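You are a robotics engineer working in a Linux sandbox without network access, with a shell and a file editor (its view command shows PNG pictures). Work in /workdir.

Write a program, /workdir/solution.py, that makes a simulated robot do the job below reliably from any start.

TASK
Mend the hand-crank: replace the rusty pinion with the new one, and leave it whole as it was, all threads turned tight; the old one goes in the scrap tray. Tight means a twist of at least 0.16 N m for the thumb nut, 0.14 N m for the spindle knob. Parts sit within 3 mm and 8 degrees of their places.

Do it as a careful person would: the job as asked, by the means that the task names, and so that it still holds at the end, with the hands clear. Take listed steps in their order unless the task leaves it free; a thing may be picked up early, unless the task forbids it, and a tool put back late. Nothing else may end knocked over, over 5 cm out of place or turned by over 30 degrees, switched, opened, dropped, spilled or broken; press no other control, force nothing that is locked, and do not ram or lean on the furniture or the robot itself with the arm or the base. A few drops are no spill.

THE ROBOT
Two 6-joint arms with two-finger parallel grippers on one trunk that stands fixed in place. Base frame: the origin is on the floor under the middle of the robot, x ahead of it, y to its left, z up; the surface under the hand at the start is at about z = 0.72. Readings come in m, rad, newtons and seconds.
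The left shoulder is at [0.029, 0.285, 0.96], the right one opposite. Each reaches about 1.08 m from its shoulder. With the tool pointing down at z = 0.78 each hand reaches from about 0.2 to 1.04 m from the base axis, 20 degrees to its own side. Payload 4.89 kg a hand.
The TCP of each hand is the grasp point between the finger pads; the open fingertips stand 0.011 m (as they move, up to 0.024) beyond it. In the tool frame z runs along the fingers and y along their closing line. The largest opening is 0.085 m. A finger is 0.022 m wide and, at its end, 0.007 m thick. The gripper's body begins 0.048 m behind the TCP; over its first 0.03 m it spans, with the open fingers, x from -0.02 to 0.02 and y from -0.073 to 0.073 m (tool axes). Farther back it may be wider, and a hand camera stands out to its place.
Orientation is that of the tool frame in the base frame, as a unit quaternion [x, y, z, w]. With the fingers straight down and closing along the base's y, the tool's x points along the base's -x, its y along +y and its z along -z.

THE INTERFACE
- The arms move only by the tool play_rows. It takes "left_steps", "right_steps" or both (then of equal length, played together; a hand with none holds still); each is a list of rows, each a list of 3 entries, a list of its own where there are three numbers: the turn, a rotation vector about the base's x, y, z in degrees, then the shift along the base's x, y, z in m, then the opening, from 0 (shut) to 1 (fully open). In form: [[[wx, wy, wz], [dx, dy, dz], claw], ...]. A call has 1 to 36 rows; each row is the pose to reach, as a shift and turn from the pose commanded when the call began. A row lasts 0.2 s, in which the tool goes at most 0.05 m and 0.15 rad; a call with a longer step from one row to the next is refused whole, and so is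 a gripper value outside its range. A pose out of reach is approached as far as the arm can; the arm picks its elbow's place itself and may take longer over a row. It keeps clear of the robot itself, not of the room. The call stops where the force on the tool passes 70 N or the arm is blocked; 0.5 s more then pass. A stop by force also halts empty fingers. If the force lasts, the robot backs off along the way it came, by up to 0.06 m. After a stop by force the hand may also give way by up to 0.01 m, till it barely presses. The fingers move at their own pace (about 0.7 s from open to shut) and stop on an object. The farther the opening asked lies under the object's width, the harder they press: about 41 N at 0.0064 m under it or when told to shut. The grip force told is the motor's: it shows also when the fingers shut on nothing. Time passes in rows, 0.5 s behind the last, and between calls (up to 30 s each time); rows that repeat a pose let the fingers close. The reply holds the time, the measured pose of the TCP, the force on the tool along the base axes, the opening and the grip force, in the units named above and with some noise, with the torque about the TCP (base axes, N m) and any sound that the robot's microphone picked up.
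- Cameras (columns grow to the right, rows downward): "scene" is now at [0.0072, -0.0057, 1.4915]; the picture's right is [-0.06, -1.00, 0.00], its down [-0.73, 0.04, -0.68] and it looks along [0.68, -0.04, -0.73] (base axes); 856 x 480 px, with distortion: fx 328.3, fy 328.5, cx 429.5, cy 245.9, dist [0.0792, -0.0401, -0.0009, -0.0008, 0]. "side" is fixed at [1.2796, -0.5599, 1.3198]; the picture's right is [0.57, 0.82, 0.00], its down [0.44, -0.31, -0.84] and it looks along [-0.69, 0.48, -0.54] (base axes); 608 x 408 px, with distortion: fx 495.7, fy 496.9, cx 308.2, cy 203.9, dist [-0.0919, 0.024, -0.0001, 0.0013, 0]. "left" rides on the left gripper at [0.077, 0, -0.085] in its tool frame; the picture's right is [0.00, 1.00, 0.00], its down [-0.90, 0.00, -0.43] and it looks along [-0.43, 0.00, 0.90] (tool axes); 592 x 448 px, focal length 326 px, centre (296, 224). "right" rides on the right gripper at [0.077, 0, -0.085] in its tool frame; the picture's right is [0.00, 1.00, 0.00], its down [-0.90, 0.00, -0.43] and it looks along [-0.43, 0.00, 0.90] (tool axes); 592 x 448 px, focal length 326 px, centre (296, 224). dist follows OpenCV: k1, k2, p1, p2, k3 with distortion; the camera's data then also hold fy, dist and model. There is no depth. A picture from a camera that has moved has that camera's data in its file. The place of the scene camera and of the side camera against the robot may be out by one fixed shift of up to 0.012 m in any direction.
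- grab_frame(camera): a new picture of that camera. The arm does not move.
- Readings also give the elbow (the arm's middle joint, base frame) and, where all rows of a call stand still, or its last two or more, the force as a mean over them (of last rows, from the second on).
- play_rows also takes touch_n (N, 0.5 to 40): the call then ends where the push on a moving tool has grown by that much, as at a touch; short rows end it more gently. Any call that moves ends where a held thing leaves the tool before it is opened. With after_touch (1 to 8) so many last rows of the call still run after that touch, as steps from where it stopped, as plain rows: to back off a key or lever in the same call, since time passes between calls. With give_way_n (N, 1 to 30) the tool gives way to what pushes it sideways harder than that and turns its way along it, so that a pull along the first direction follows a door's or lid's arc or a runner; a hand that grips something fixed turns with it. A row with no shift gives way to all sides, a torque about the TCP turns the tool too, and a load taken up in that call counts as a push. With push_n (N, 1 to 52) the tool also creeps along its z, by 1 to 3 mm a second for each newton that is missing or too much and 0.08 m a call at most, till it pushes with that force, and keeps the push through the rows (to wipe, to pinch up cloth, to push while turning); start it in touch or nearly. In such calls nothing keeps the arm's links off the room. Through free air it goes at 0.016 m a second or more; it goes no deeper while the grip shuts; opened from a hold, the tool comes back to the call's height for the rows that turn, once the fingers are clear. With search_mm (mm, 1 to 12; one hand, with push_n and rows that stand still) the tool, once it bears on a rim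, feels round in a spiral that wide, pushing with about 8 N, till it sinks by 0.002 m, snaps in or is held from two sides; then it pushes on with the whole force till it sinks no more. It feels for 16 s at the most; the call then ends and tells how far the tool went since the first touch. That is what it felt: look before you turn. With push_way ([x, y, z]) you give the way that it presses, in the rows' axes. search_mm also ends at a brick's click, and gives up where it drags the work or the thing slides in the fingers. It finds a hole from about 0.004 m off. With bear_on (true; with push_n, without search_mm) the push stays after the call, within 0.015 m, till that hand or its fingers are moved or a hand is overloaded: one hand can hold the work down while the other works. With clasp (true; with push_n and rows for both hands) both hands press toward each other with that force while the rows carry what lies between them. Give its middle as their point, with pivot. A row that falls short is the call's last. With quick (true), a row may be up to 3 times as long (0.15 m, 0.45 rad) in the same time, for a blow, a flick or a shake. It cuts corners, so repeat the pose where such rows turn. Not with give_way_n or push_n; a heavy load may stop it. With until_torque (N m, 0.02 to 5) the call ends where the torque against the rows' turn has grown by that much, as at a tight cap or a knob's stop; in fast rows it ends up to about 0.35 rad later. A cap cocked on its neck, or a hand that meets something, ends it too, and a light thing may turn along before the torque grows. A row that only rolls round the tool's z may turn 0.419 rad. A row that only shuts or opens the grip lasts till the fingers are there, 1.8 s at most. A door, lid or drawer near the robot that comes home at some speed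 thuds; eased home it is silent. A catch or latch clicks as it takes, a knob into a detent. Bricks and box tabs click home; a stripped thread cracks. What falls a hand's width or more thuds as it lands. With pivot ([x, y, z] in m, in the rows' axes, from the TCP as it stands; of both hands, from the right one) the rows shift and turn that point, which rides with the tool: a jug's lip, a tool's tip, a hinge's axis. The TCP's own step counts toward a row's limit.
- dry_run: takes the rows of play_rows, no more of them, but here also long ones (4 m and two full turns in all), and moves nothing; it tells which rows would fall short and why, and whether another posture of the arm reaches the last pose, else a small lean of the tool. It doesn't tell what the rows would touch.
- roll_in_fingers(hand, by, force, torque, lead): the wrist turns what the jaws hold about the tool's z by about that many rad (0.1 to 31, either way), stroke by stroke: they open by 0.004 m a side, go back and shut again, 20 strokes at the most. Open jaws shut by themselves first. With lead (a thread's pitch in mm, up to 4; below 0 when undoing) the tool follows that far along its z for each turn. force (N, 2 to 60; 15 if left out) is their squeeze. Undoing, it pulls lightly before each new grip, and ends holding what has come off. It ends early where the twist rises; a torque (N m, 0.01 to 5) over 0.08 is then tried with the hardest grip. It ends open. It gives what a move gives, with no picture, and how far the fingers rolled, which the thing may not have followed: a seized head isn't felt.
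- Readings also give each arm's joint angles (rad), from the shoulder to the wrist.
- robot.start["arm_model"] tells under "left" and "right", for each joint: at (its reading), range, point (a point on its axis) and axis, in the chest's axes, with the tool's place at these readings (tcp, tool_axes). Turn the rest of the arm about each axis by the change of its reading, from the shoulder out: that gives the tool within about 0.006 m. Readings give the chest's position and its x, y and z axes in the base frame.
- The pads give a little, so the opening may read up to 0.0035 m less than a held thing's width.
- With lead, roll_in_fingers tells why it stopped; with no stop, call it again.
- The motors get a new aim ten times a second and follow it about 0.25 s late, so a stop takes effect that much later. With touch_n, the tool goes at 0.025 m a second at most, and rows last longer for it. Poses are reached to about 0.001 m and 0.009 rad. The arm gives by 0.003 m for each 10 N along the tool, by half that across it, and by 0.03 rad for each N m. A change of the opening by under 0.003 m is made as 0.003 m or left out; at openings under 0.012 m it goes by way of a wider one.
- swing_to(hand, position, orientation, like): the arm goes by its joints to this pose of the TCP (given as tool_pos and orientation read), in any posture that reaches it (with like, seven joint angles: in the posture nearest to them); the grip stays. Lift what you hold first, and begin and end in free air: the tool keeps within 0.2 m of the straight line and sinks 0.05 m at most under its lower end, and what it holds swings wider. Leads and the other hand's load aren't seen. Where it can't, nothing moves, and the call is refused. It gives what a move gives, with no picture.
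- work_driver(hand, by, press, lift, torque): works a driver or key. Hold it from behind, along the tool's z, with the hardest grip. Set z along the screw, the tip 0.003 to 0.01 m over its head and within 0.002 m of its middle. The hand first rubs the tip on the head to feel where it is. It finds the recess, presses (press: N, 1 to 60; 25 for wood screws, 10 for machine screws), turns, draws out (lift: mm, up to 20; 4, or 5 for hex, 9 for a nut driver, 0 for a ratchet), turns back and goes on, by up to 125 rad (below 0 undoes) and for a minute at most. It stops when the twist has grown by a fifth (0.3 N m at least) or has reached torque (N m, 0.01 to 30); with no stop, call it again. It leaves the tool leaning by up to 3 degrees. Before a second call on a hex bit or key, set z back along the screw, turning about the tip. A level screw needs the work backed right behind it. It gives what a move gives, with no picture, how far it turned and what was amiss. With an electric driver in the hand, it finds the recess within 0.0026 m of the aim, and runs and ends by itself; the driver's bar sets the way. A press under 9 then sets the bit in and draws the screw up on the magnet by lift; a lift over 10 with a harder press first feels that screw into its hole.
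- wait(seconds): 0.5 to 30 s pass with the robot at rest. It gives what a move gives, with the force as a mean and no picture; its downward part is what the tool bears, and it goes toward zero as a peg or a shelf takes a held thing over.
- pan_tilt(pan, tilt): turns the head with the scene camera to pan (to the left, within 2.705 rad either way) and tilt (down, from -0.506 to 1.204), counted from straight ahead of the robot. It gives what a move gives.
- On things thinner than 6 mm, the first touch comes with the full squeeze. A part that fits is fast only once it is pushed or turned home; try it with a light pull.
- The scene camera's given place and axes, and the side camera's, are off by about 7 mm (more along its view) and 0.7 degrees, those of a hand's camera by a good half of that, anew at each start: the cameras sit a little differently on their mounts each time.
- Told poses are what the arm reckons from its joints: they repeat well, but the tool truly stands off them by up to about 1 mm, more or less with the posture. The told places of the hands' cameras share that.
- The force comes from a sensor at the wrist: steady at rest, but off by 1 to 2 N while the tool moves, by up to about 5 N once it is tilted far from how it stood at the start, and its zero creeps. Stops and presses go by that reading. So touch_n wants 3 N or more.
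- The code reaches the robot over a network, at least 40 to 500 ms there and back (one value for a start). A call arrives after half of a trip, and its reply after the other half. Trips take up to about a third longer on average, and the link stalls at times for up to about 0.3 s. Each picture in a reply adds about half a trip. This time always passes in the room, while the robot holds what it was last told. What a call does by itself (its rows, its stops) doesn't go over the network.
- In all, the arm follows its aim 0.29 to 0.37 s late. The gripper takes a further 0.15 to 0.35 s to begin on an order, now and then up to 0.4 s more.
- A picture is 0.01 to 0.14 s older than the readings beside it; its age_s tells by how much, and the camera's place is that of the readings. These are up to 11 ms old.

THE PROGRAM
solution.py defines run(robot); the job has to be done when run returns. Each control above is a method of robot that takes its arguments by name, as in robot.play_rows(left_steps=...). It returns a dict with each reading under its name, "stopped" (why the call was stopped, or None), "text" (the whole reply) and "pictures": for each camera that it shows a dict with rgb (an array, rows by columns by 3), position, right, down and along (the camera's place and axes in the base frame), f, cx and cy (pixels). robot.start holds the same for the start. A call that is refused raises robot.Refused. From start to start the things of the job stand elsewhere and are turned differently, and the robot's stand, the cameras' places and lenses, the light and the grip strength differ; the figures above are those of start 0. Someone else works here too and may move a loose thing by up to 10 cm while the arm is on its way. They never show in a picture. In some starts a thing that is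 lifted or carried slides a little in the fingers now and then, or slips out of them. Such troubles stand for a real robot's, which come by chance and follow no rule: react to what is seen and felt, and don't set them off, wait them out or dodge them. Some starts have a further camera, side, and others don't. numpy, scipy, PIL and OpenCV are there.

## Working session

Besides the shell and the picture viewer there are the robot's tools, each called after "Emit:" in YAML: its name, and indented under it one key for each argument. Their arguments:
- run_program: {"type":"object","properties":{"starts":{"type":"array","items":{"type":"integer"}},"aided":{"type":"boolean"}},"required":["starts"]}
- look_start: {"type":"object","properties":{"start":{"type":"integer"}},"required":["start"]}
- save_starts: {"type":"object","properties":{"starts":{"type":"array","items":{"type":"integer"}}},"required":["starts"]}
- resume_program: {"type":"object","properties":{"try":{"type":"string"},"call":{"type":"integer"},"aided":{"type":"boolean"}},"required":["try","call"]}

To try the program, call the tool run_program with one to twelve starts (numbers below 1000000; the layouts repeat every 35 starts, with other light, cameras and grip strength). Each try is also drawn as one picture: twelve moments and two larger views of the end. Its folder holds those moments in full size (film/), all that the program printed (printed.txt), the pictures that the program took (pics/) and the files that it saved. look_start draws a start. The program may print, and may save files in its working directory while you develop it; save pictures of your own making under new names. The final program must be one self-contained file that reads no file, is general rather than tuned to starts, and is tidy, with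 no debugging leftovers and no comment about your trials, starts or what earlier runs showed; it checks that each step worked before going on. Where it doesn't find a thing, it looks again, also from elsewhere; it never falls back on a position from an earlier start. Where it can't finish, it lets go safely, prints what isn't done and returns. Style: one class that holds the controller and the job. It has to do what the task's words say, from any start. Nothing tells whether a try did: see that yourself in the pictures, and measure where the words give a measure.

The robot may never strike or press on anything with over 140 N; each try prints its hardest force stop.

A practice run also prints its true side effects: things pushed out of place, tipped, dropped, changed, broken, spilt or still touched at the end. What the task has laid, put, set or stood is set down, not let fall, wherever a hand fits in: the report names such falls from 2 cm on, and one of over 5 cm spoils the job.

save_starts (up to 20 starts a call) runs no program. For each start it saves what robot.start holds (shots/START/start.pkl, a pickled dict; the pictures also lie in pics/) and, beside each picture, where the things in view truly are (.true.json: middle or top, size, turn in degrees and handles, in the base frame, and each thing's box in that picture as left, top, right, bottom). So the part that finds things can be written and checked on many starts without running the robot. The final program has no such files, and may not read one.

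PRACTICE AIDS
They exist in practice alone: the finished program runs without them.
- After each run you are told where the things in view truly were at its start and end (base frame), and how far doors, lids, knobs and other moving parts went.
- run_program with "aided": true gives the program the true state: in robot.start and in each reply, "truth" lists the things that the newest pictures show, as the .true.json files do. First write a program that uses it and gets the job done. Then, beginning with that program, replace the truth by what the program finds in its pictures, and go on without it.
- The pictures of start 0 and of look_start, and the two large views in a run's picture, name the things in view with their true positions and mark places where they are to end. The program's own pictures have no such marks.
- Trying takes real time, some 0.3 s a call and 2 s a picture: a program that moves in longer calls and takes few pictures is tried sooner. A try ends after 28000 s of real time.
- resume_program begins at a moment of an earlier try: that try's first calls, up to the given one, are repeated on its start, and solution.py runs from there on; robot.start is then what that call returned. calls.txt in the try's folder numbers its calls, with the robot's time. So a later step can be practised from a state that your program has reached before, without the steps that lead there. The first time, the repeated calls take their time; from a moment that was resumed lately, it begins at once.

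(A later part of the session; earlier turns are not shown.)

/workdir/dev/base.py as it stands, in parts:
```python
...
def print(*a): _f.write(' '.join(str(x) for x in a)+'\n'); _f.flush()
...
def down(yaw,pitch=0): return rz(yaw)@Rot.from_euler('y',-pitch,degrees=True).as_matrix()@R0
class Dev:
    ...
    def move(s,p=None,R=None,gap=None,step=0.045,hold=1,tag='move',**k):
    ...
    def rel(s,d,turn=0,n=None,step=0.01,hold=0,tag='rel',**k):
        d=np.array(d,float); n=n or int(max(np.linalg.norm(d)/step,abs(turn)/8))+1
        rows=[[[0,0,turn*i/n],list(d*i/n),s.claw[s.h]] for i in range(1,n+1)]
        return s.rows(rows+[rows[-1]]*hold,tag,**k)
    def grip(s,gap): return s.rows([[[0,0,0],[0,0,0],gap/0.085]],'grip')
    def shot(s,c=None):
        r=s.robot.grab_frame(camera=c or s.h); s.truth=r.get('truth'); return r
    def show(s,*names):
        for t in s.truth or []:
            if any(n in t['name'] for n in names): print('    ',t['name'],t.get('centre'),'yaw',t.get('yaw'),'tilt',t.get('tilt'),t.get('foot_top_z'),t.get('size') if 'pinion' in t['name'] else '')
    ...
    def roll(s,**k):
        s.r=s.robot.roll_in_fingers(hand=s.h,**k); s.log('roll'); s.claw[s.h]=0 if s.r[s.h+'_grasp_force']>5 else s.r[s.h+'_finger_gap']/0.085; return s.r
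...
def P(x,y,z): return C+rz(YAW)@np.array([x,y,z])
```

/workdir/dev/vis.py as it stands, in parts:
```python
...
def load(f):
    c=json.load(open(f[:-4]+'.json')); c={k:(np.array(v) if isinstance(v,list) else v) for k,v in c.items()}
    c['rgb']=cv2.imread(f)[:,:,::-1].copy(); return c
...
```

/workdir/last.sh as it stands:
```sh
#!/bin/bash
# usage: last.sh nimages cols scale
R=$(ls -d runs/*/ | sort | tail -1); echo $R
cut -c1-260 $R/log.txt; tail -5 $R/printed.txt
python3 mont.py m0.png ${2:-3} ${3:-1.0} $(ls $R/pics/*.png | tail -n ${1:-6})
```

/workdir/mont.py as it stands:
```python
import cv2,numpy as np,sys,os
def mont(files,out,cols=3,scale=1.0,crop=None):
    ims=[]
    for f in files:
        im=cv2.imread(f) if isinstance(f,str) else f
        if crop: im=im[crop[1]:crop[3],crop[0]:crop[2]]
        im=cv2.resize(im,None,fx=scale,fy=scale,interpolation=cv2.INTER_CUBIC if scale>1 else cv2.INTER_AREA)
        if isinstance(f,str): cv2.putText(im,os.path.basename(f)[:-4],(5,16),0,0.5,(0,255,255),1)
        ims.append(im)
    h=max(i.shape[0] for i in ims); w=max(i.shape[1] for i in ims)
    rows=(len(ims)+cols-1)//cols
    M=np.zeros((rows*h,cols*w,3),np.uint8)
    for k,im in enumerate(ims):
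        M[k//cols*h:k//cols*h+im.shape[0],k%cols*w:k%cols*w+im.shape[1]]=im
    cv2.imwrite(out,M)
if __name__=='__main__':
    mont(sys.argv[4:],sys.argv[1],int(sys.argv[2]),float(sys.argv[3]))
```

View /workdir/m0.png

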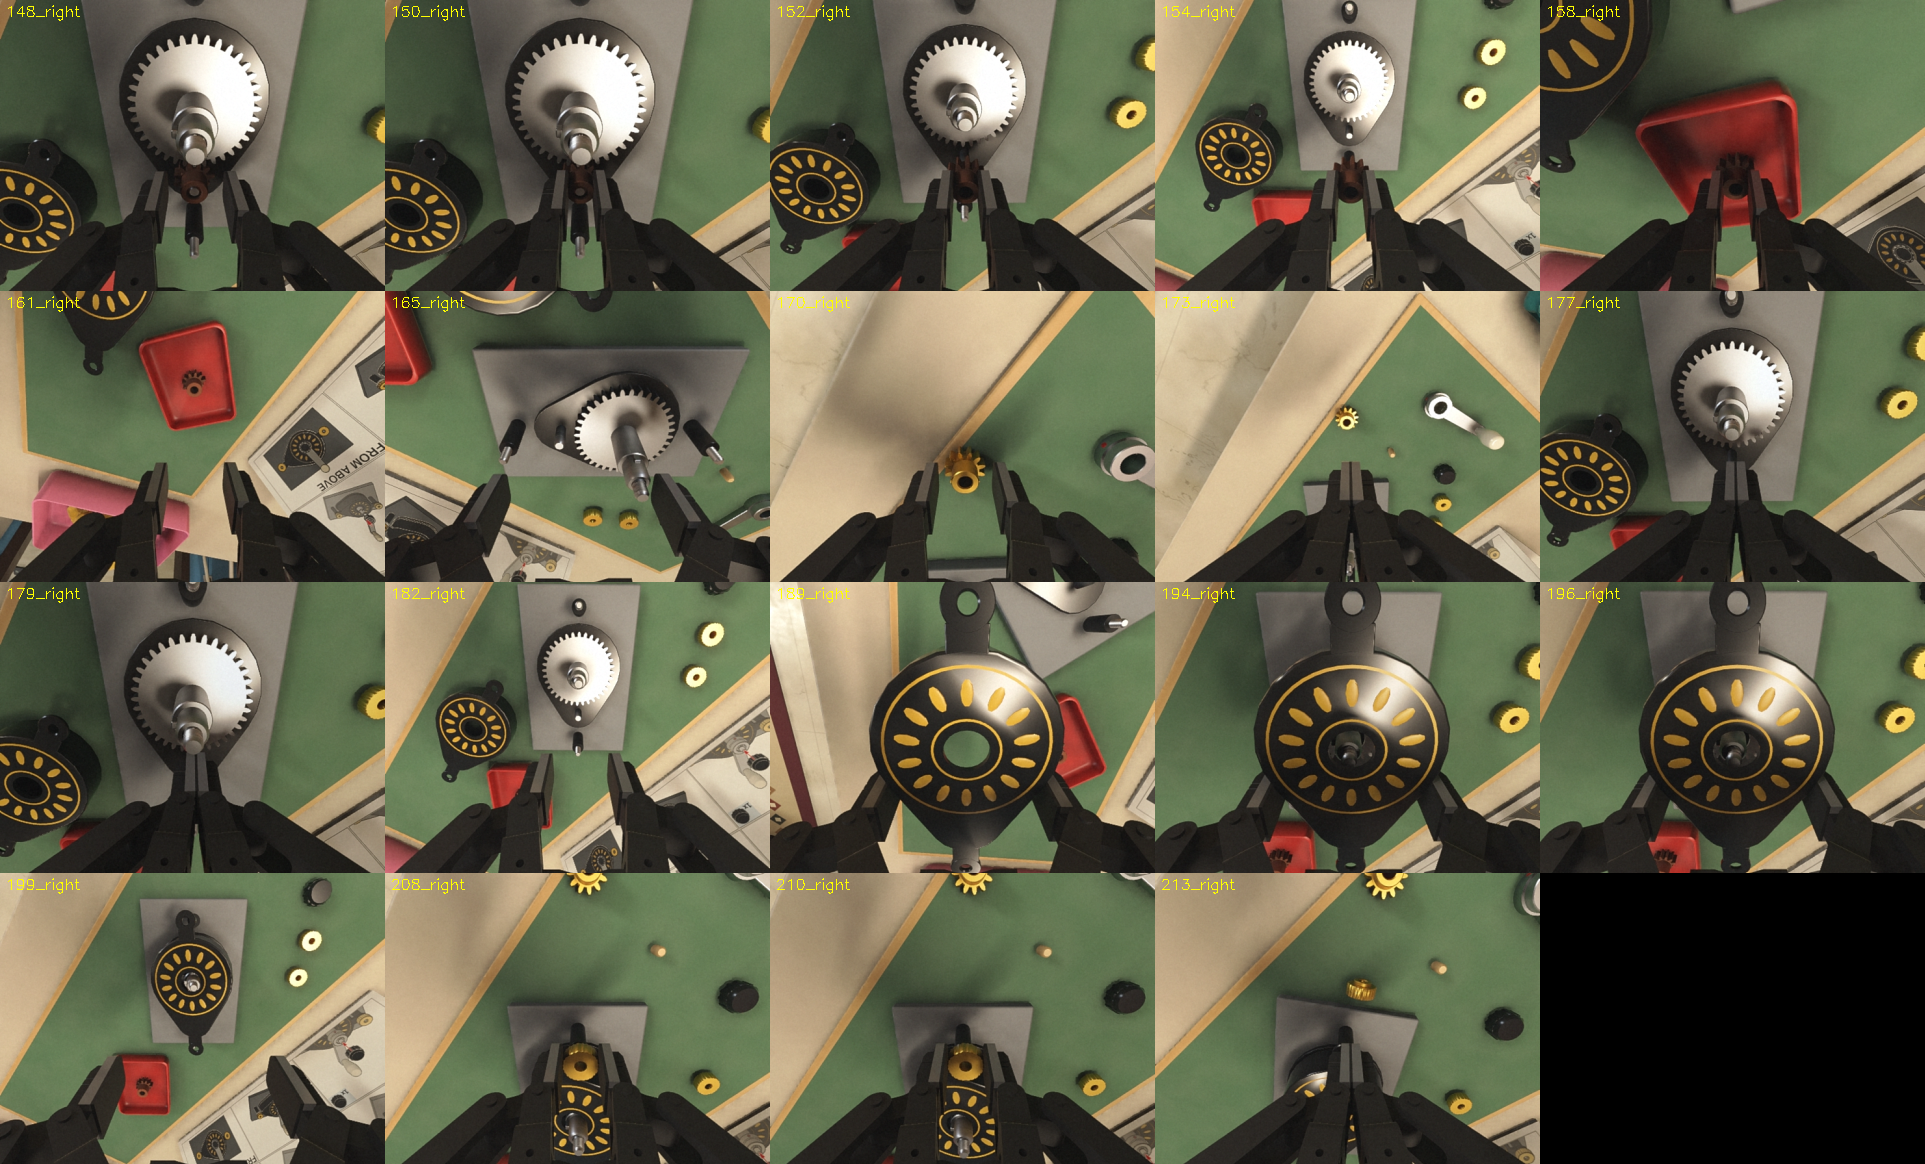

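```bash
cd /workdir; grep -n -A8 'rusty pinion \[0.906' runs/009_start0/log.txt | cut -c1-130; grep -n 'left the tool' runs/009_start0/log.txt | cut -c100-400; sed -n 134,146p runs/009_start0/calls.txt | tr '\n' ';'
cat > dev/e7.py <<'E'
def run(robot):
    d=Dev(robot,'right')
    def get(n): 
        d.shot(); return [t for t in d.truth if t['name']==n]
    d.move(P(0,0,0.90),down(YAW),gap=0.035)
    for k in range(3):
        d.move([0.551,-0.199,0.88],down(YAW),gap=0.035)
        t=get('new pinion')[0]; x,y,_=t['centre']; a=YAW+(t['yaw']-49+15)%30-15
        d.move([x,y,0.78],down(a)); d.move([x,y,0.764],down(a))
        d.grip(0.0); d.rel([0,0,0.12],step=0.01); d.shot(); d.show('new','plate')
        if d.r['right_finger_gap']>0.01: break
    d.move(P(0.035,0,0.88),down(YAW))
    d.move(P(0.035,0,0.815),down(YAW),step=0.02); d.move(P(0.035,0,0.808),down(YAW)); d.shot(); d.show('new')
    d.rel([0,0,-0.032],step=0.002,touch_n=5); d.shot(); d.show('new','large')
    d.grip(0.035); d.rel([0,0,0.10],step=0.04); d.shot(); d.show('new','large')
    d.move([0.86,-0.17,0.87],down(0),gap=0.085)
    d.move([0.86,-0.17,0.78],down(0)); d.move([0.86,-0.17,0.775],down(0))
    d.rel([0,0,-0.029],step=0.004,touch_n=5)
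    d.grip(0); d.rel([0,0,0.11],step=0.02); d.shot(); d.show('cover')
    d.move(P(0.016,0,0.85),down(YAW)); d.move(P(0.016,0,0.835),down(YAW))
    d.rel([0,0,-0.05],step=0.004,touch_n=5); d.shot(); d.show('cover')
    d.rel([0,0,-0.03],step=0.002,touch_n=5); d.shot(); d.show('cover')
    d.grip(0.085); d.rel([0,0,0.11],step=0.03); d.shot(); d.show('cover')
    d.move([0.599,-0.009,0.87],down(0),gap=0.04)
    d.move([0.599,-0.009,0.77],down(0)); d.move([0.599,-0.009,0.753],down(0))
    d.grip(0); d.rel([0,0,0.11],step=0.03)
    d.move(P(-0.071,0,0.86),down(YAW)); d.move(P(-0.071,0,0.82),down(YAW)); d.move(P(-0.071,0,0.813),down(YAW)); d.shot(); d.show('nut')
    d.rel([0,0,-0.015],step=0.001,touch_n=4); d.shot(); d.show('nut')
    for i in range(4):
        d.roll(by=25,lead=1.0,force=20,torque=0.22)
        d.shot(); d.show('nut','plate')
        if d.r['stopped']: break
E
cat dev/base.py dev/e7.py > solution.py
```

```text
17:     rusty pinion [0.906, -0.068, 0.742] yaw 43.0 tilt 0 [0.731, 0.754] [0.026, 0.027, 0.023]
18-move       t785 p[ 0.7104 -0.1016  0.9305] yaw34.2 F[0.8, 0.1, -0.5] T[-0.02, 0.1, 0.01] gap0.0850 g0 
19-move       t788 p[ 0.7261 -0.0893  0.81  ] yaw124.3 F[0.1, -0.2, -0.2] T[0.02, 0.0, 0.02] gap0.0850 g0 
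20-move       t792 p[ 0.7098 -0.1017  0.8994] yaw33.6 F[0.4, 0.3, -0.9] T[-0.05, 0.06, 0.02] gap0.0347 g0 
21-move       t794 p[ 0.5511 -0.1989  0.8799] yaw31.1 F[0.6, 0.5, -0.8] T[-0.08, 0.08, 0.02] gap0.0347 g0 
22-move       t796 p[ 0.5511 -0.1992  0.7802] yaw31.1 F[0.5, 0.4, -0.5] T[-0.09, 0.07, 0.03] gap0.0347 g0 
23-move       t797 p[ 0.5511 -0.1991  0.7644] yaw31.1 F[0.3, 0.1, -0.4] T[-0.02, 0.04, 0.05] gap0.0347 g0 
24-grip       t799 p[ 0.5511 -0.1992  0.7645] yaw31.1 F[0.1, -0.1, -0.4] T[-0.03, 0.05, 0.04] gap0.0164 g41 
25-rel        t801 p[ 0.5502 -0.1991  0.8841] yaw31.1 F[0.7, 0.0, -0.9] T[-0.02, 0.1, 0.02] gap0.0000 g33 heard: thud / stopped in
00 g33 heard: thud / stopped in row 5 (right hand): the held thing left the tool; the commanded pose is now the measured one
134 779.6 s grab_frame;135 781.1 s play_rows;136 782.7 s play_rows;137 782.9 s grab_frame;138 785.1 s play_rows;139 788.5 s play_rows;140 788.7 s grab_frame;141 792.2 s play_rows;142 794.2 s play_rows;143 795.8 s play_rows;144 797.0 s play_rows;145 797.2 s grab_frame;146 799.0 s play_rows;
```

Emit:
resume_program:
  try: "009_start0"
  call: 138
  aided: true

```text
start 0: the program ran to its end; ended at 1002 s after 50 calls; force stops 0; side effects: none; picture: runs/010_start0/film.png
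truly, at the start (base frame, m): crank back plate middle [0.71, -0.102, 0.769], turned 34.0 degrees; large gear middle [0.699, -0.109, 0.772], turned 34.0 degrees; new pinion middle [0.551, -0.199, 0.738], turned 106.0 degrees; gear cover middle [0.71, -0.102, 0.758], turned 34.0 degrees; crank arm middle [0.682, -0.084, 0.807], turned 34.0 degrees; thumb nut middle [0.651, -0.141, 0.778], turned 34.0 degrees; thumb nut middle [0.769, -0.062, 0.778], turned 34.0 degrees; spindle knob middle [0.699, -0.109, 0.809], turned 34.0 degrees; scrap tray top [0.906, -0.069, 0.731], turned 33.0 degrees; crank leaflet middle [0.814, 0.183, 0.853], turned -7.0 degrees; green felt board middle [0.773, -0.094, 0.73], turned -6.0 degrees; scrap tray middle [0.906, -0.069, 0.738], turned 33.0 degrees; teal pile middle [0.31, -0.023, 0.77], turned -6.0 degrees
truly, at the end (base frame, m): crank back plate middle [0.71, -0.102, 0.769], turned 34.0 degrees; large gear middle [0.699, -0.109, 0.772], turned 32.0 degrees; new pinion middle [0.74, -0.082, 0.763], turned 100.0 degrees; gear cover middle [0.71, -0.102, 0.762], turned 34.0 degrees; crank arm middle [0.489, -0.084, 0.749], turned 2.0 degrees; thumb nut middle [0.651, -0.141, 0.779], turned 125.0 degrees; thumb nut middle [0.64, 0.01, 0.733], turned -1.0 degrees; spindle knob middle [0.56, -0.04, 0.734], turned -1.0 degrees; rusty pinion middle [0.907, -0.067, 0.742], turned 44.0 degrees; scrap tray top [0.906, -0.069, 0.731], turned 33.0 degrees; green felt board middle [0.773, -0.094, 0.73], turned -6.0 degrees; scrap tray middle [0.906, -0.069, 0.738], turned 33.0 degrees; crank leaflet middle [0.814, 0.183, 0.853], turned -7.0 degrees; teal pile middle [0.31, -0.023, 0.77], turned -6.0 degrees; folded baby t-shirt middle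 [0.312, -0.016, 0.75], turned -5.0 degrees; folded baby t-shirt middle [0.31, -0.02, 0.73], turned -7.0 degrees
```

```bash
cd /workdir; ./last.sh 15 5 0.65 | grep -v '^move' | cut -c1-200
```

```text
runs/010_start0/
grip       t794 p[ 0.551  -0.1993  0.7642] yaw30.7 F[0.5, 0.5, -0.2] T[-0.1, 0.05, 0.03] gap0.0164 g41 
rel        t797 p[ 0.5509 -0.1992  0.8834] yaw30.7 F[0.6, 0.5, -1.3] T[-0.09, 0.07, 0.02] gap0.0164 g42 
     crank back plate [0.71, -0.102, 0.769] yaw 34.0 tilt 0 [0.727, 0.811] 
     new pinion [0.55, -0.199, 0.858] yaw 97.0 tilt 1 [0.846, 0.87] [0.027, 0.027, 0.023]
     new pinion [0.738, -0.081, 0.783] yaw 101.0 tilt 1 [0.771, 0.795] [0.027, 0.027, 0.023]
rel        t806 p[ 0.739  -0.0817  0.79  ] yaw34.1 F[1.1, -0.3, -1.1] T[-0.06, -0.02, 0.03] gap0.0164 g41 stopped in row 12 (right hand): the force on the tool changed by as much as was asked; the com
     large gear [0.699, -0.109, 0.772] yaw 33.0 tilt 0 [0.743, 0.801] 
     new pinion [0.739, -0.082, 0.765] yaw 101.0 tilt 0 [0.753, 0.777] [0.027, 0.027, 0.023]
grip       t808 p[ 0.7383 -0.0819  0.7906] yaw34.1 F[0.6, 0.1, -0.3] T[-0.04, 0.09, 0.02] gap0.0355 g0 
rel        t809 p[ 0.7384 -0.0818  0.8907] yaw34.1 F[0.6, 0.3, -1.0] T[-0.07, 0.08, 0.01] gap0.0355 g0 
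     large gear [0.699, -0.109, 0.772] yaw 33.0 tilt 0 [0.743, 0.801] 
     new pinion [0.74, -0.082, 0.764] yaw 100.0 tilt 5 [0.751, 0.777] [0.027, 0.027, 0.023]
rel        t817 p[ 0.8603 -0.1697  0.7464] yaw-0.0 F[0.1, 0.1, -0.2] T[-0.03, 0.01, 0.03] gap0.0850 g0 
grip       t819 p[ 0.8602 -0.1696  0.7466] yaw-0.0 F[-0.3, 0.6, -0.6] T[-0.07, -0.04, 0.02] gap0.0780 g41 
rel        t821 p[ 0.8602 -0.1699  0.8563] yaw0.0 F[-0.1, -0.1, -2.5] T[-0.02, -0.05, 0.01] gap0.0780 g41 
     gear cover [0.844, -0.17, 0.851] yaw 0.0 tilt 0 [0.836, 0.866] 
rel        t828 p[ 0.7233 -0.0923  0.7849] yaw34.0 F[-0.2, 0.7, -2.3] T[-0.12, -0.07, 0.04] gap0.0780 g40 
     gear cover [0.709, -0.101, 0.78] yaw 34.0 tilt 0 [0.765, 0.794] 
rel        t831 p[ 0.7242 -0.0923  0.7687] yaw34.0 F[1.0, 0.7, -1.8] T[-0.03, -0.02, 0.04] gap0.0780 g40 stopped in row 12 (right hand): the force on the tool changed by as much as was asked; the comm
     gear cover [0.71, -0.102, 0.763] yaw 34.0 tilt 3 [0.744, 0.782] 
grip       t833 p[ 0.7233 -0.092   0.769 ] yaw34.0 F[0.4, 0.0, -0.5] T[-0.02, 0.06, 0.03] gap0.0850 g0 
rel        t834 p[ 0.7231 -0.0925  0.8789] yaw34.0 F[-0.1, 0.1, -0.2] T[-0.04, -0.02, 0.03] gap0.0850 g0 
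     gear cover [0.71, -0.101, 0.763] yaw 34.0 tilt 4 [0.743, 0.782] 
grip       t841 p[ 0.5986 -0.0087  0.7536] yaw-0.5 F[0.1, 0.2, -0.5] T[-0.05, 0.0, 0.03] gap0.0242 g40 
rel        t843 p[ 0.5986 -0.0087  0.8634] yaw-0.3 F[0.3, 0.4, -1.5] T[-0.08, 0.03, 0.03] gap0.0242 g41 
     thumb nut [0.652, -0.14, 0.793] yaw 35.0 tilt 1 [0.787, 0.799] 
     thumb nut [0.64, 0.01, 0.733] yaw -1.0 tilt 0 [0.727, 0.739] 
rel        t850 p[ 0.651  -0.1414  0.8078] yaw34.0 F[0.0, 0.1, -0.2] T[-0.05, 0.04, 0.04] gap0.0242 g42 stopped in row 9 (right hand): the force on the tool changed by as much as was asked; the comman
     thumb nut [0.652, -0.14, 0.787] yaw 35.0 tilt 1 [0.781, 0.794] 
     thumb nut [0.64, 0.01, 0.733] yaw -1.0 tilt 0 [0.727, 0.739] 
roll       t915 p[ 0.6508 -0.1417  0.8056] yaw-136.0 F[0.5, 0.4, -0.7] T[-0.09, 0.08, 0.03] gap0.0355 g0 fingers rolled: 18.675 / strokes: 7
     crank back plate [0.71, -0.102, 0.769] yaw 34.0 tilt 0 [0.727, 0.811] 
     thumb nut [0.651, -0.141, 0.781] yaw 43.0 tilt 0 [0.775, 0.787] 
     thumb nut [0.64, 0.01, 0.733] yaw -1.0 tilt 0 [0.727, 0.739] 
roll       t978 p[ 0.6512 -0.1413  0.8049] yaw-136.1 F[0.2, 0.3, -0.4] T[-0.08, 0.02, 0.03] gap0.0355 g0 fingers rolled: 15.708 / strokes: 6
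     crank back plate [0.71, -0.102, 0.769] yaw 34.0 tilt 0 [0.727, 0.811] 
     thumb nut [0.651, -0.141, 0.779] yaw -139.0 tilt 0 [0.773, 0.785] 
     thumb nut [0.64, 0.01, 0.733] yaw -1.0 tilt 0 [0.727, 0.739] 
roll       t1002 p[ 0.651  -0.1413  0.8051] yaw-76.9 F[0.5, 0.5, -0.6] T[-0.11, 0.06, 0.03] gap0.0359 g0 fingers rolled: 1.414 / strokes: 3 / stopped: the twist at the wrist rose to the torque asked f
     crank back plate [0.71, -0.102, 0.769] yaw 34.0 tilt 0 [0.727, 0.811] 
     thumb nut [0.651, -0.141, 0.779] yaw 125.0 tilt 0 [0.773, 0.785] 
     thumb nut [0.64, 0.01, 0.733] yaw -1.0 tilt 0 [0.727, 0.739] 
```

```bash
cd /workdir; sed -n 139,156p runs/010_start0/calls.txt | tr '\n' ';'; python3 - <<'E'
import pickle,numpy as np
from scipy.spatial.transform import Rotation as Rot
for s in range(0,40,3):
    st=pickle.load(open(f'shots/{s}/start.pkl','rb'))
    o=[]
    for h in('left','right'):
        c=st['pictures'][h]; R=Rot.from_quat(st[h+'_orientation']).as_matrix()
        o.append((c['rgb'].shape[:2],c['f'],c['cx'],c['cy'],'dist' in c,np.round(R.T@(c['position']-st[h+'_tool_pos']),4).tolist(),np.round(R.T@c['along'],3).tolist()))
    c=st['pictures']['scene']
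    print(s,o[1],o[0][:5]==o[1][:5],c['rgb'].shape[:2],c['f'],st['head pan, tilt'],st['chest position'])
E
cat > dev/e8.py <<'E'
def run(robot):
    d=Dev(robot,'right')
    def tighten(target):
        d.grip(0); d.rel([0,0,0],n=3,tag='zero')
        for k in range(12):
            d.rel([0,0,0],turn=-3,n=1,hold=3,tag='twist')
            if abs(d.r['right_torque'][2])>target: break
    d.rel([0,0,0.002],n=1); d.rel([0,0,0],turn=7,n=2,hold=1)
    d.rel([0,0,-0.016],step=0.001,touch_n=5); d.shot(); d.show('new','large')
    d.grip(0.035); d.rel([0,0,0.10],step=0.04); d.shot(); d.show('new','large')
    d.move([0.86,-0.17,0.87],down(0),gap=0.085)
    d.move([0.86,-0.17,0.78],down(0)); d.move([0.86,-0.17,0.775],down(0))
    d.rel([0,0,-0.029],step=0.004,touch_n=5)
    d.grip(0); d.rel([0,0,0.11],step=0.01)
    d.move(P(0.016,0,0.85),down(YAW)); d.move(P(0.016,0,0.835),down(YAW))
    d.rel([0,0,-0.05],step=0.004,touch_n=5); d.shot(); d.show('cover')
    d.rel([0,0,-0.03],step=0.002,touch_n=5); d.shot(); d.show('cover')
    d.grip(0.085); d.rel([0,0,0.11],step=0.03); d.shot(); d.show('cover')
    for x,src in((-0.071,[0.599,-0.009]),(0.071,[0.64,0.01])):
        d.move(src+[0.87],down(0),gap=0.04)
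        d.move(src+[0.77],down(0)); d.move(src+[0.753],down(0))
        d.grip(0); d.rel([0,0,0.11],step=0.01)
        d.move(P(x,0,0.86),down(YAW)); d.move(P(x,0,0.82),down(YAW)); d.move(P(x,0,0.813),down(YAW))
        d.rel([0,0,-0.015],step=0.001,touch_n=4); d.shot(); d.show('nut')
        for i in range(4):
            d.roll(by=25,lead=1.0,force=20,torque=0.06 if x<0 else 0.22)
            d.shot(); d.show('nut','plate')
            if d.r['stopped']: break
            d.move(P(x,0,0.80-0.002*i))
        d.move(P(x,0,0.798),down(YAW))
        tighten(0.3); d.shot(); d.show('nut','plate','large','new')
        d.grip(0.04); d.rel([0,0,0.08],step=0.03)
    d.move([0.49,-0.083,0.88],down(92),gap=0.035)
    d.move([0.489,-0.081,0.77],down(92)); d.move([0.489,-0.081,0.7525],down(92)); d.shot()
    d.grip(0); d.rel([0,0,0.12],step=0.01); d.shot(); d.show('arm')
    d.move(P(-0.013,0.033,0.87),down(YAW+90)); d.move(P(-0.013,0.033,0.845),down(YAW+90)); d.move(P(-0.013,0.033,0.842),down(YAW+90))
    d.rel([0,0,-0.04],step=0.002,touch_n=4); d.shot(); d.show('arm','large')
E
cat dev/base.py dev/e8.py > solution.py
```

```text
139 786.9 s play_rows;140 789.0 s play_rows;141 789.3 s grab_frame;142 791.0 s play_rows;143 792.2 s play_rows;144 793.8 s play_rows;145 797.3 s play_rows;146 797.5 s grab_frame;147 799.7 s play_rows;148 801.5 s play_rows;149 802.8 s play_rows;150 803.0 s grab_frame;151 806.2 s play_rows;152 806.5 s grab_frame;153 808.0 s play_rows;154 809.4 s play_rows;155 809.6 s grab_frame;156 811.7 s play_rows;0 ((448, 592), 325.9, 296.0, 224.0, False, [0.0766, -0.0005, -0.0847], [-0.43, -0.001, 0.903]) True (480, 856) 328.3 [-0.061, 0.82] [-0.0, -0.0002, 0.9601]
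3 ((448, 592), 325.9, 296.0, 224.0, False, [0.0764, -0.0006, -0.0847], [-0.431, 0.0, 0.902]) True (480, 856) 340.6 [-0.175, 0.822] [-0.0001, -0.0001, 0.9599]
6 ((448, 592), 325.9, 296.0, 224.0, False, [0.0764, -0.0007, -0.0845], [-0.431, -0.0, 0.902]) True (480, 856) 335.5 [-0.117, 0.735] [0.0002, 0.0, 0.96]
9 ((448, 592), 325.9, 296.0, 224.0, False, [0.0768, -0.0007, -0.0848], [-0.429, 0.001, 0.903]) True (480, 856) 372.4 [-0.134, 0.763] [0.0001, -0.0001, 0.9599]
12 ((448, 592), 325.9, 296.0, 224.0, False, [0.079, -0.0009, -0.0835], [-0.431, -0.0, 0.902]) True (480, 856) 335.8 [0.093, 0.764] [0.0002, 0.0002, 0.96]
15 ((448, 592), 325.9, 296.0, 224.0, False, [0.0768, -0.0005, -0.0845], [-0.429, -0.002, 0.903]) True (480, 856) 336.2 [0.257, 0.787] [-0.0001, -0.0001, 0.9599]
18 ((448, 592), 325.9, 296.0, 224.0, False, [0.0767, -0.0007, -0.0846], [-0.432, 0.0, 0.902]) True (480, 856) 328.9 [-0.138, 0.815] [0.0002, 0.0001, 0.96]
21 ((448, 592), 325.9, 296.0, 224.0, False, [0.077, -0.0006, -0.0847], [-0.43, 0.001, 0.903]) True (480, 856) 333.2 [-0.176, 0.845] [0.0001, -0.0001, 0.96]
24 ((448, 592), 325.9, 296.0, 224.0, False, [0.0768, -0.0008, -0.0848], [-0.428, -0.001, 0.904]) True (480, 856) 347.1 [-0.211, 0.756] [0.0001, -0.0001, 0.96]
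27 ((448, 592), 325.9, 296.0, 224.0, False, [0.0765, -0.0007, -0.0846], [-0.43, -0.002, 0.903]) True (480, 856) 336.5 [0.01, 0.764] [-0.0, -0.0001, 0.96]
30 ((448, 592), 325.9, 296.0, 224.0, False, [0.0768, -0.001, -0.0845], [-0.43, 0.001, 0.903]) True (480, 856) 342.3 [-0.215, 0.794] [-0.0001, 0.0001, 0.9598]
33 ((448, 592), 325.9, 296.0, 224.0, False, [0.0764, -0.0005, -0.0849], [-0.429, -0.001, 0.903]) True (480, 856) 399.3 [-0.161, 0.792] [0.0001, 0.0001, 0.9602]
36 ((448, 592), 325.9, 296.0, 224.0, False, [0.0775, -0.0007, -0.0844], [-0.43, 0.0, 0.903]) True (480, 856) 329.4 [-0.234, 0.829] [0.0, -0.0001, 0.96]
39 ((448, 592), 325.9, 296.0, 224.0, False, [0.0767, -0.001, -0.0847], [-0.43, 0.002, 0.903]) True (480, 856) 382.5 [-0.052, 0.737] [-0.0001, 0.0002, 0.9599]
```

Emit:
resume_program:
  try: "010_start0"
  call: 151
  aided: true

```text
start 0: the program ran to its end; ended at 1295 s after 106 calls; force stops 0; side effects: hc arm is still touched; picture: runs/011_start0/film.png
truly, at the start (base frame, m): crank back plate middle [0.71, -0.102, 0.769], turned 34.0 degrees; large gear middle [0.699, -0.109, 0.772], turned 34.0 degrees; new pinion middle [0.551, -0.199, 0.738], turned 106.0 degrees; gear cover middle [0.71, -0.102, 0.758], turned 34.0 degrees; crank arm middle [0.682, -0.084, 0.807], turned 34.0 degrees; thumb nut middle [0.651, -0.141, 0.778], turned 34.0 degrees; thumb nut middle [0.769, -0.062, 0.778], turned 34.0 degrees; spindle knob middle [0.699, -0.109, 0.809], turned 34.0 degrees; scrap tray top [0.906, -0.069, 0.731], turned 33.0 degrees; crank leaflet middle [0.814, 0.183, 0.853], turned -7.0 degrees; green felt board middle [0.773, -0.094, 0.73], turned -6.0 degrees; scrap tray middle [0.906, -0.069, 0.738],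 turned 33.0 degrees; teal pile middle [0.31, -0.023, 0.77], turned -6.0 degrees
truly, at the end (base frame, m): crank back plate middle [0.709, -0.101, 0.769], turned 34.0 degrees; large gear middle [0.699, -0.108, 0.772], turned 33.0 degrees; new pinion middle [0.738, -0.081, 0.754], turned 108.0 degrees; gear cover middle [0.709, -0.101, 0.758], turned 34.0 degrees; crank arm middle [0.682, -0.083, 0.819], turned 34.0 degrees; thumb nut middle [0.65, -0.141, 0.778], turned -159.0 degrees; thumb nut middle [0.768, -0.062, 0.778], turned -158.0 degrees; spindle knob middle [0.56, -0.039, 0.734], turned -1.0 degrees; rusty pinion middle [0.907, -0.067, 0.742], turned 44.0 degrees; scrap tray top [0.906, -0.069, 0.731], turned 33.0 degrees; green felt board middle [0.773, -0.094, 0.73], turned -6.0 degrees; scrap tray middle [0.906, -0.069, 0.738], turned 33.0 degrees; crank leaflet middle [0.814, 0.183, 0.853], turned -7.0 degrees; teal pile middle [0.31, -0.023, 0.77], turned -6.0 degrees; folded baby t-shirt middle [0.312, -0.016, 0.75], turned -5.0 degrees; folded baby t-shirt middle [0.31, -0.02, 0.73], turned -7.0 degrees
```

```bash
cd /workdir; ./last.sh 4 4 0.7 | grep -v '^move\|^grip' | cut -c1-250 | sed 's/stopped in row.*/TOUCH/' | uniq
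```

```text
runs/011_start0/
rel        t807 p[ 0.7388 -0.0823  0.7933] yaw34.0 F[3.4, -0.2, -2.2] T[-0.08, -0.09, 0.02] gap0.0164 g41 
rel        t808 p[ 0.7389 -0.0818  0.7939] yaw41.0 F[3.5, 0.0, -1.5] T[-0.11, -0.08, 0.02] gap0.0164 g41 
rel        t813 p[ 0.7388 -0.0816  0.7816] yaw41.0 F[0.7, -0.1, 0.0] T[0.0, 0.05, 0.04] gap0.0164 g41 TOUCH
     large gear [0.699, -0.109, 0.772] yaw 33.0 tilt 0 [0.743, 0.801] 
     new pinion [0.739, -0.082, 0.755] yaw 108.0 tilt 0 [0.743, 0.766] [0.027, 0.027, 0.023]
rel        t816 p[ 0.7384 -0.0812  0.882 ] yaw41.0 F[0.4, 0.4, -1.4] T[-0.09, 0.04, 0.01] gap0.0355 g0 
     large gear [0.699, -0.109, 0.772] yaw 33.0 tilt 0 [0.743, 0.801] 
     new pinion [0.739, -0.082, 0.754] yaw 108.0 tilt 0 [0.743, 0.766] [0.027, 0.027, 0.023]
rel        t824 p[ 0.8603 -0.1704  0.7464] yaw-0.0 F[0.4, 0.5, -0.4] T[-0.09, 0.05, 0.03] gap0.0850 g0 
rel        t829 p[ 0.8595 -0.1702  0.8565] yaw-0.0 F[0.4, 0.3, -3.0] T[-0.06, 0.02, 0.01] gap0.0780 g40 
rel        t835 p[ 0.7232 -0.0923  0.785 ] yaw34.0 F[0.7, -0.1, -1.5] T[0.0, 0.06, 0.03] gap0.0780 g40 
     gear cover [0.71, -0.101, 0.78] yaw 34.0 tilt 0 [0.765, 0.794] 
rel        t839 p[ 0.7232 -0.0924  0.763 ] yaw34.0 F[0.0, 0.1, 0.0] T[-0.02, 0.0, 0.04] gap0.0780 g40 TOUCH
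     gear cover [0.709, -0.101, 0.758] yaw 34.0 tilt 0 [0.743, 0.772] 
rel        t843 p[ 0.7228 -0.0925  0.8728] yaw34.0 F[0.4, -0.2, -1.0] T[0.0, 0.03, 0.02] gap0.0850 g0 
     gear cover [0.709, -0.101, 0.758] yaw 34.0 tilt 0 [0.743, 0.772] 
rel        t853 p[ 0.5984 -0.01    0.8633] yaw0.1 F[0.3, 0.5, -1.3] T[-0.1, 0.04, 0.02] gap0.0242 g41 
rel        t860 p[ 0.6506 -0.1413  0.8066] yaw34.1 F[0.0, 0.0, 0.0] T[-0.05, 0.04, 0.04] gap0.0242 g41 TOUCH
     thumb nut [0.651, -0.141, 0.787] yaw 35.0 tilt 1 [0.781, 0.793] 
     thumb nut [0.64, 0.01, 0.733] yaw -1.0 tilt 0 [0.727, 0.739] 
roll       t925 p[ 0.6505 -0.1415  0.8058] yaw-136.2 F[0.6, 0.4, -0.5] T[-0.08, 0.05, 0.03] gap0.0359 g0 fingers rolled: 18.675 / strokes: 7
     crank back plate [0.71, -0.102, 0.769] yaw 34.0 tilt 0 [0.727, 0.811] 
     thumb nut [0.651, -0.141, 0.781] yaw 21.0 tilt 0 [0.775, 0.787] 
     thumb nut [0.64, 0.01, 0.733] yaw -1.0 tilt 0 [0.727, 0.739] 
roll       t992 p[ 0.6504 -0.1415  0.7973] yaw-136.4 F[0.3, 0.1, -1.0] T[-0.03, 0.03, 0.02] gap0.0339 g0 fingers rolled: 15.708 / strokes: 6
     crank back plate [0.71, -0.102, 0.769] yaw 34.0 tilt 0 [0.727, 0.811] 
     thumb nut [0.651, -0.141, 0.779] yaw -159.0 tilt 0 [0.773, 0.785] 
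     thumb nut [0.64, 0.01, 0.733] yaw -1.0 tilt 0 [0.727, 0.739] 
roll       t1031 p[ 0.6506 -0.1411  0.7977] yaw-63.9 F[0.1, 0.1, -1.0] T[-0.06, 0.0, 0.03] gap0.0331 g0 fingers rolled: 5.672 / strokes: 4 / stopped: the twist at the wrist rose to the torque asked for
     crank back plate [0.71, -0.102, 0.769] yaw 34.0 tilt 0 [0.727, 0.811] 
     thumb nut [0.651, -0.141, 0.778] yaw -143.0 tilt 0 [0.772, 0.784] 
     thumb nut [0.64, 0.01, 0.733] yaw -1.0 tilt 0 [0.727, 0.739] 
zero       t1038 p[ 0.651  -0.1411  0.7985] yaw33.8 F[0.3, 1.1, -0.6] T[-0.03, 0.04, 0.04] gap0.0242 g40 
twist      t1040 p[ 0.651  -0.1411  0.7984] yaw31.3 F[-0.6, 0.7, 2.9] T[-0.1, 0.1, 0.08] gap0.0242 g41 
twist      t1041 p[ 0.651  -0.1411  0.7984] yaw28.2 F[0.1, 0.1, 2.1] T[-0.06, 0.05, 0.13] gap0.0242 g41 
twist      t1043 p[ 0.651  -0.1411  0.7984] yaw25.4 F[0.3, 0.2, 1.7] T[0.02, 0.07, 0.11] gap0.0242 g40 
twist      t1044 p[ 0.651  -0.1411  0.7984] yaw22.4 F[0.6, 0.0, 1.7] T[-0.06, 0.06, 0.12] gap0.0238 g41 
twist      t1046 p[ 0.6509 -0.1412  0.7983] yaw19.1 F[0.2, 0.3, -0.7] T[-0.04, 0.02, 0.06] gap0.0238 g41 
twist      t1048 p[ 0.6509 -0.1412  0.7983] yaw16.3 F[0.4, 0.1, -0.9] T[-0.11, -0.01, 0.02] gap0.0230 g40 
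twist      t1049 p[ 0.6509 -0.1412  0.7983] yaw12.9 F[0.1, 0.0, -0.9] T[-0.03, 0.06, -0.06] gap0.0230 g41 
twist      t1051 p[ 0.6509 -0.1412  0.7983] yaw10.0 F[0.0, 0.5, -0.7] T[-0.1, 0.01, -0.1] gap0.0226 g41 
twist      t1053 p[ 0.6509 -0.1413  0.7983] yaw7.1 F[0.7, 0.9, -1.0] T[-0.1, 0.07, -0.02] gap0.0222 g41 
twist      t1054 p[ 0.6509 -0.1413  0.7983] yaw4.2 F[0.7, 0.6, -1.1] T[-0.13, 0.08, 0.14] gap0.0218 g41 
twist      t1056 p[ 0.6509 -0.1413  0.7983] yaw1.4 F[-0.2, 0.4, -0.8] T[-0.01, -0.06, 0.14] gap0.0218 g41 
twist      t1058 p[ 0.6509 -0.1413  0.7983] yaw-1.5 F[-0.5, -0.1, -0.5] T[0.02, -0.05, 0.2] gap0.0218 g40 
     crank back plate [0.71, -0.102, 0.769] yaw 34.0 tilt 0 [0.727, 0.811] 
     large gear [0.699, -0.109, 0.772] yaw 33.0 tilt 0 [0.743, 0.801] 
     new pinion [0.739, -0.082, 0.754] yaw 108.0 tilt 0 [0.743, 0.766] [0.027, 0.027, 0.023]
     thumb nut [0.651, -0.141, 0.778] yaw -159.0 tilt 0 [0.772, 0.784] 
     thumb nut [0.64, 0.01, 0.733] yaw -1.0 tilt 0 [0.727, 0.739] 
rel        t1061 p[ 0.6507 -0.1413  0.8781] yaw-2.1 F[0.6, 0.0, -1.7] T[-0.04, 0.07, 0.01] gap0.0402 g0 
rel        t1070 p[0.6394 0.0099 0.8626] yaw-0.2 F[0.7, -0.2, -1.8] T[-0.01, 0.09, 0.0] gap0.0242 g41 
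rel        t1078 p[ 0.7691 -0.0617  0.8061] yaw34.1 F[-0.5, 0.0, -0.3] T[-0.08, -0.01, 0.01] gap0.0242 g41 TOUCH
     thumb nut [0.651, -0.141, 0.778] yaw -159.0 tilt 0 [0.772, 0.784] 
     thumb nut [0.769, -0.062, 0.787] yaw 34.0 tilt 1 [0.78, 0.793] 
roll       t1142 p[ 0.7686 -0.0623  0.8053] yaw-136.6 F[0.4, 0.0, -0.7] T[-0.03, 0.04, 0.02] gap0.0355 g0 fingers rolled: 18.675 / strokes: 7
     crank back plate [0.71, -0.102, 0.769] yaw 34.0 tilt 0 [0.727, 0.811] 
     thumb nut [0.65, -0.141, 0.778] yaw -159.0 tilt 0 [0.772, 0.784] 
     thumb nut [0.769, -0.062, 0.781] yaw 38.0 tilt 0 [0.775, 0.787] 
roll       t1206 p[ 0.7685 -0.0621  0.7971] yaw-136.6 F[0.1, 0.0, -1.1] T[-0.04, 0.0, 0.02] gap0.0359 g0 fingers rolled: 15.708 / strokes: 6
     crank back plate [0.71, -0.102, 0.769] yaw 34.0 tilt 0 [0.727, 0.811] 
     thumb nut [0.65, -0.141, 0.778] yaw -159.0 tilt 0 [0.772, 0.784] 
     thumb nut [0.769, -0.062, 0.779] yaw -149.0 tilt 0 [0.773, 0.785] 
roll       t1245 p[ 0.7689 -0.0621  0.7973] yaw-88.4 F[0.4, 0.0, -1.1] T[-0.03, 0.05, 0.02] gap0.0351 g0 fingers rolled: 5.568 / strokes: 4 / stopped: the twist at the wrist rose to the torque asked for
     crank back plate [0.709, -0.102, 0.769] yaw 34.0 tilt 0 [0.727, 0.811] 
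     thumb nut [0.65, -0.141, 0.778] yaw -159.0 tilt 0 [0.772, 0.784] 
     thumb nut [0.769, -0.062, 0.778] yaw -157.0 tilt 0 [0.772, 0.784] 
zero       t1252 p[ 0.769  -0.0622  0.7976] yaw34.1 F[2.5, -2.5, -0.7] T[-0.23, 0.05, 0.1] gap0.0230 g41 
twist      t1254 p[ 0.7693 -0.0618  0.7975] yaw31.6 F[2.3, -3.9, -1.1] T[-0.12, 0.08, 0.3] gap0.0238 g40 
twist      t1255 p[ 0.7692 -0.0618  0.7975] yaw28.6 F[3.1, -0.4, -1.3] T[0.02, 0.0, 0.24] gap0.0238 g41 
twist      t1257 p[ 0.7693 -0.0618  0.7975] yaw25.5 F[1.0, -0.5, -1.0] T[-0.21, 0.05, 0.22] gap0.0238 g41 
twist      t1259 p[ 0.7688 -0.062   0.7974] yaw22.5 F[0.5, -2.6, -0.4] T[-0.12, 0.06, 0.21] gap0.0242 g41 
twist      t1260 p[ 0.7692 -0.062   0.7974] yaw19.3 F[0.4, 0.1, -0.1] T[-0.25, 0.02, 0.13] gap0.0242 g41 
twist      t1262 p[ 0.7692 -0.062   0.7974] yaw16.4 F[0.4, -0.6, -0.3] T[-0.01, 0.11, 0.07] gap0.0238 g41 
twist      t1264 p[ 0.7693 -0.062   0.7974] yaw13.2 F[0.6, -3.1, -0.5] T[-0.01, 0.16, 0.03] gap0.0238 g41 
twist      t1265 p[ 0.7688 -0.0622  0.7974] yaw9.9 F[0.2, -3.1, -1.3] T[-0.13, 0.05, -0.03] gap0.0230 g40 
twist      t1267 p[ 0.7693 -0.0621  0.7974] yaw7.1 F[-0.4, -3.0, -1.0] T[-0.03, 0.04, -0.04] gap0.0230 g41 
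twist      t1268 p[ 0.7696 -0.0621  0.7973] yaw3.8 F[3.2, -0.5, -1.1] T[-0.18, -0.1, -0.18] gap0.0226 g41 
twist      t1270 p[ 0.769  -0.062   0.7974] yaw1.0 F[1.9, -3.3, -1.2] T[-0.04, 0.17, -0.05] gap0.0222 g40 
twist      t1272 p[ 0.7692 -0.062   0.7974] yaw-1.3 F[1.6, -0.5, -0.9] T[-0.04, 0.13, 0.18] gap0.0218 g41 
     crank back plate [0.709, -0.101, 0.769] yaw 34.0 tilt 0 [0.727, 0.811] 
     large gear [0.698, -0.108, 0.772] yaw 33.0 tilt 0 [0.743, 0.801] 
     new pinion [0.738, -0.081, 0.754] yaw 108.0 tilt 0 [0.743, 0.766] [0.027, 0.027, 0.023]
     thumb nut [0.65, -0.141, 0.778] yaw -159.0 tilt 0 [0.772, 0.784] 
     thumb nut [0.768, -0.062, 0.778] yaw -158.0 tilt 0 [0.772, 0.784] 
rel        t1275 p[ 0.7693 -0.0611  0.8784] yaw-1.9 F[0.4, 0.5, -1.8] T[-0.11, 0.06, 0.01] gap0.0402 g0 
rel        t1286 p[ 0.4883 -0.0808  0.8726] yaw91.9 F[0.6, 0.3, -2.2] T[-0.05, 0.1, -0.01] gap0.0172 g41 
     crank arm [0.489, -0.084, 0.869] yaw 2.0 tilt 2 [0.845, 0.893] 
rel        t1294 p[ 0.6805 -0.0807  0.823 ] yaw124.1 F[0.4, -0.1, -2.4] T[-0.01, 0.14, -0.01] gap0.0172 g41 TOUCH
     large gear [0.699, -0.108, 0.772] yaw 33.0 tilt 0 [0.743, 0.801] 
     crank arm [0.682, -0.083, 0.819] yaw 34.0 tilt 3 [0.795, 0.844] 
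```

```bash
cd /workdir; tail -1 runs/011_start0/calls.txt; grep 'torque asked' runs/011_start0/log.txt | tail -1 | cut -c100-; cat > dev/e9.py <<'E'
def run(robot):
    d=Dev(robot,'right')
    d.shot()
    d.rel([0,0,-0.004],step=0.001,touch_n=10); d.shot(); d.show('arm','large')
    d.rel([0,0,0],n=10,push_n=8); d.shot(); d.show('arm','large')
    d.rel([0,0,0],n=10,push_n=8,search_mm=3); d.shot(); d.show('arm','large','plate')
    d.grip(0.035); d.rel([0,0,0.08],step=0.03); d.shot(); d.show('arm','large','plate')
    d.move(P(-0.071,0,0.88),down(YAW),gap=0.04); d.move(P(-0.071,0,0.798),down(YAW),step=0.02)
    for tq in (0.3,0.4,0.55,0.8):
        d.roll(by=3,lead=1.0,force=20,torque=tq); print(d.r['stopped']); d.shot(); d.show('nut','plate')
E
cat dev/base.py dev/e9.py > solution.py
```

```text
257 1294.6 s grab_frame
51 g0 fingers rolled: 5.568 / strokes: 4 / stopped: the twist at the wrist rose to the torque asked for
```

Emit:
resume_program:
  try: "011_start0"
  call: 256
  aided: true

```text
start 0: the program ran to its end; ended at 1390 s after 20 calls; force stops 0; side effects: none; picture: runs/012_start0/film.png
truly, at the start (base frame, m): crank back plate middle [0.71, -0.102, 0.769], turned 34.0 degrees; large gear middle [0.699, -0.109, 0.772], turned 34.0 degrees; new pinion middle [0.551, -0.199, 0.738], turned 106.0 degrees; gear cover middle [0.71, -0.102, 0.758], turned 34.0 degrees; crank arm middle [0.682, -0.084, 0.807], turned 34.0 degrees; thumb nut middle [0.651, -0.141, 0.778], turned 34.0 degrees; thumb nut middle [0.769, -0.062, 0.778], turned 34.0 degrees; spindle knob middle [0.699, -0.109, 0.809], turned 34.0 degrees; scrap tray top [0.906, -0.069, 0.731], turned 33.0 degrees; crank leaflet middle [0.814, 0.183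, 0.853], turned -7.0 degrees; green felt board middle [0.773, -0.094, 0.73], turned -6.0 degrees; scrap tray middle [0.906, -0.069, 0.738], turned 33.0 degrees; teal pile middle [0.31, -0.023, 0.77], turned -6.0 degrees
truly, at the end (base frame, m): crank back plate middle [0.709, -0.101, 0.769], turned 34.0 degrees; large gear middle [0.698, -0.109, 0.772], turned 34.0 degrees; new pinion middle [0.739, -0.082, 0.754], turned 108.0 degrees; gear cover middle [0.709, -0.101, 0.758], turned 34.0 degrees; crank arm middle [0.681, -0.083, 0.805], turned 34.0 degrees; thumb nut middle [0.65, -0.141, 0.778], turned 176.0 degrees; thumb nut middle [0.769, -0.062, 0.778], turned -158.0 degrees; spindle knob middle [0.56, -0.039, 0.734], turned -1.0 degrees; rusty pinion middle [0.907, -0.067, 0.742], turned 44.0 degrees; scrap tray top [0.906, -0.069, 0.731], turned 33.0 degrees; green felt board middle [0.773, -0.094, 0.73], turned -6.0 degrees; scrap tray middle [0.906, -0.069, 0.738], turned 33.0 degrees; crank leaflet middle [0.814, 0.183, 0.853], turned -7.0 degrees; teal pile middle [0.31, -0.023, 0.77], turned -6.0 degrees; folded baby t-shirt middle [0.312, -0.016, 0.75], turned -5.0 degrees; folded baby t-shirt middle [0.31, -0.02, 0.73], turned -7.0 degrees
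```

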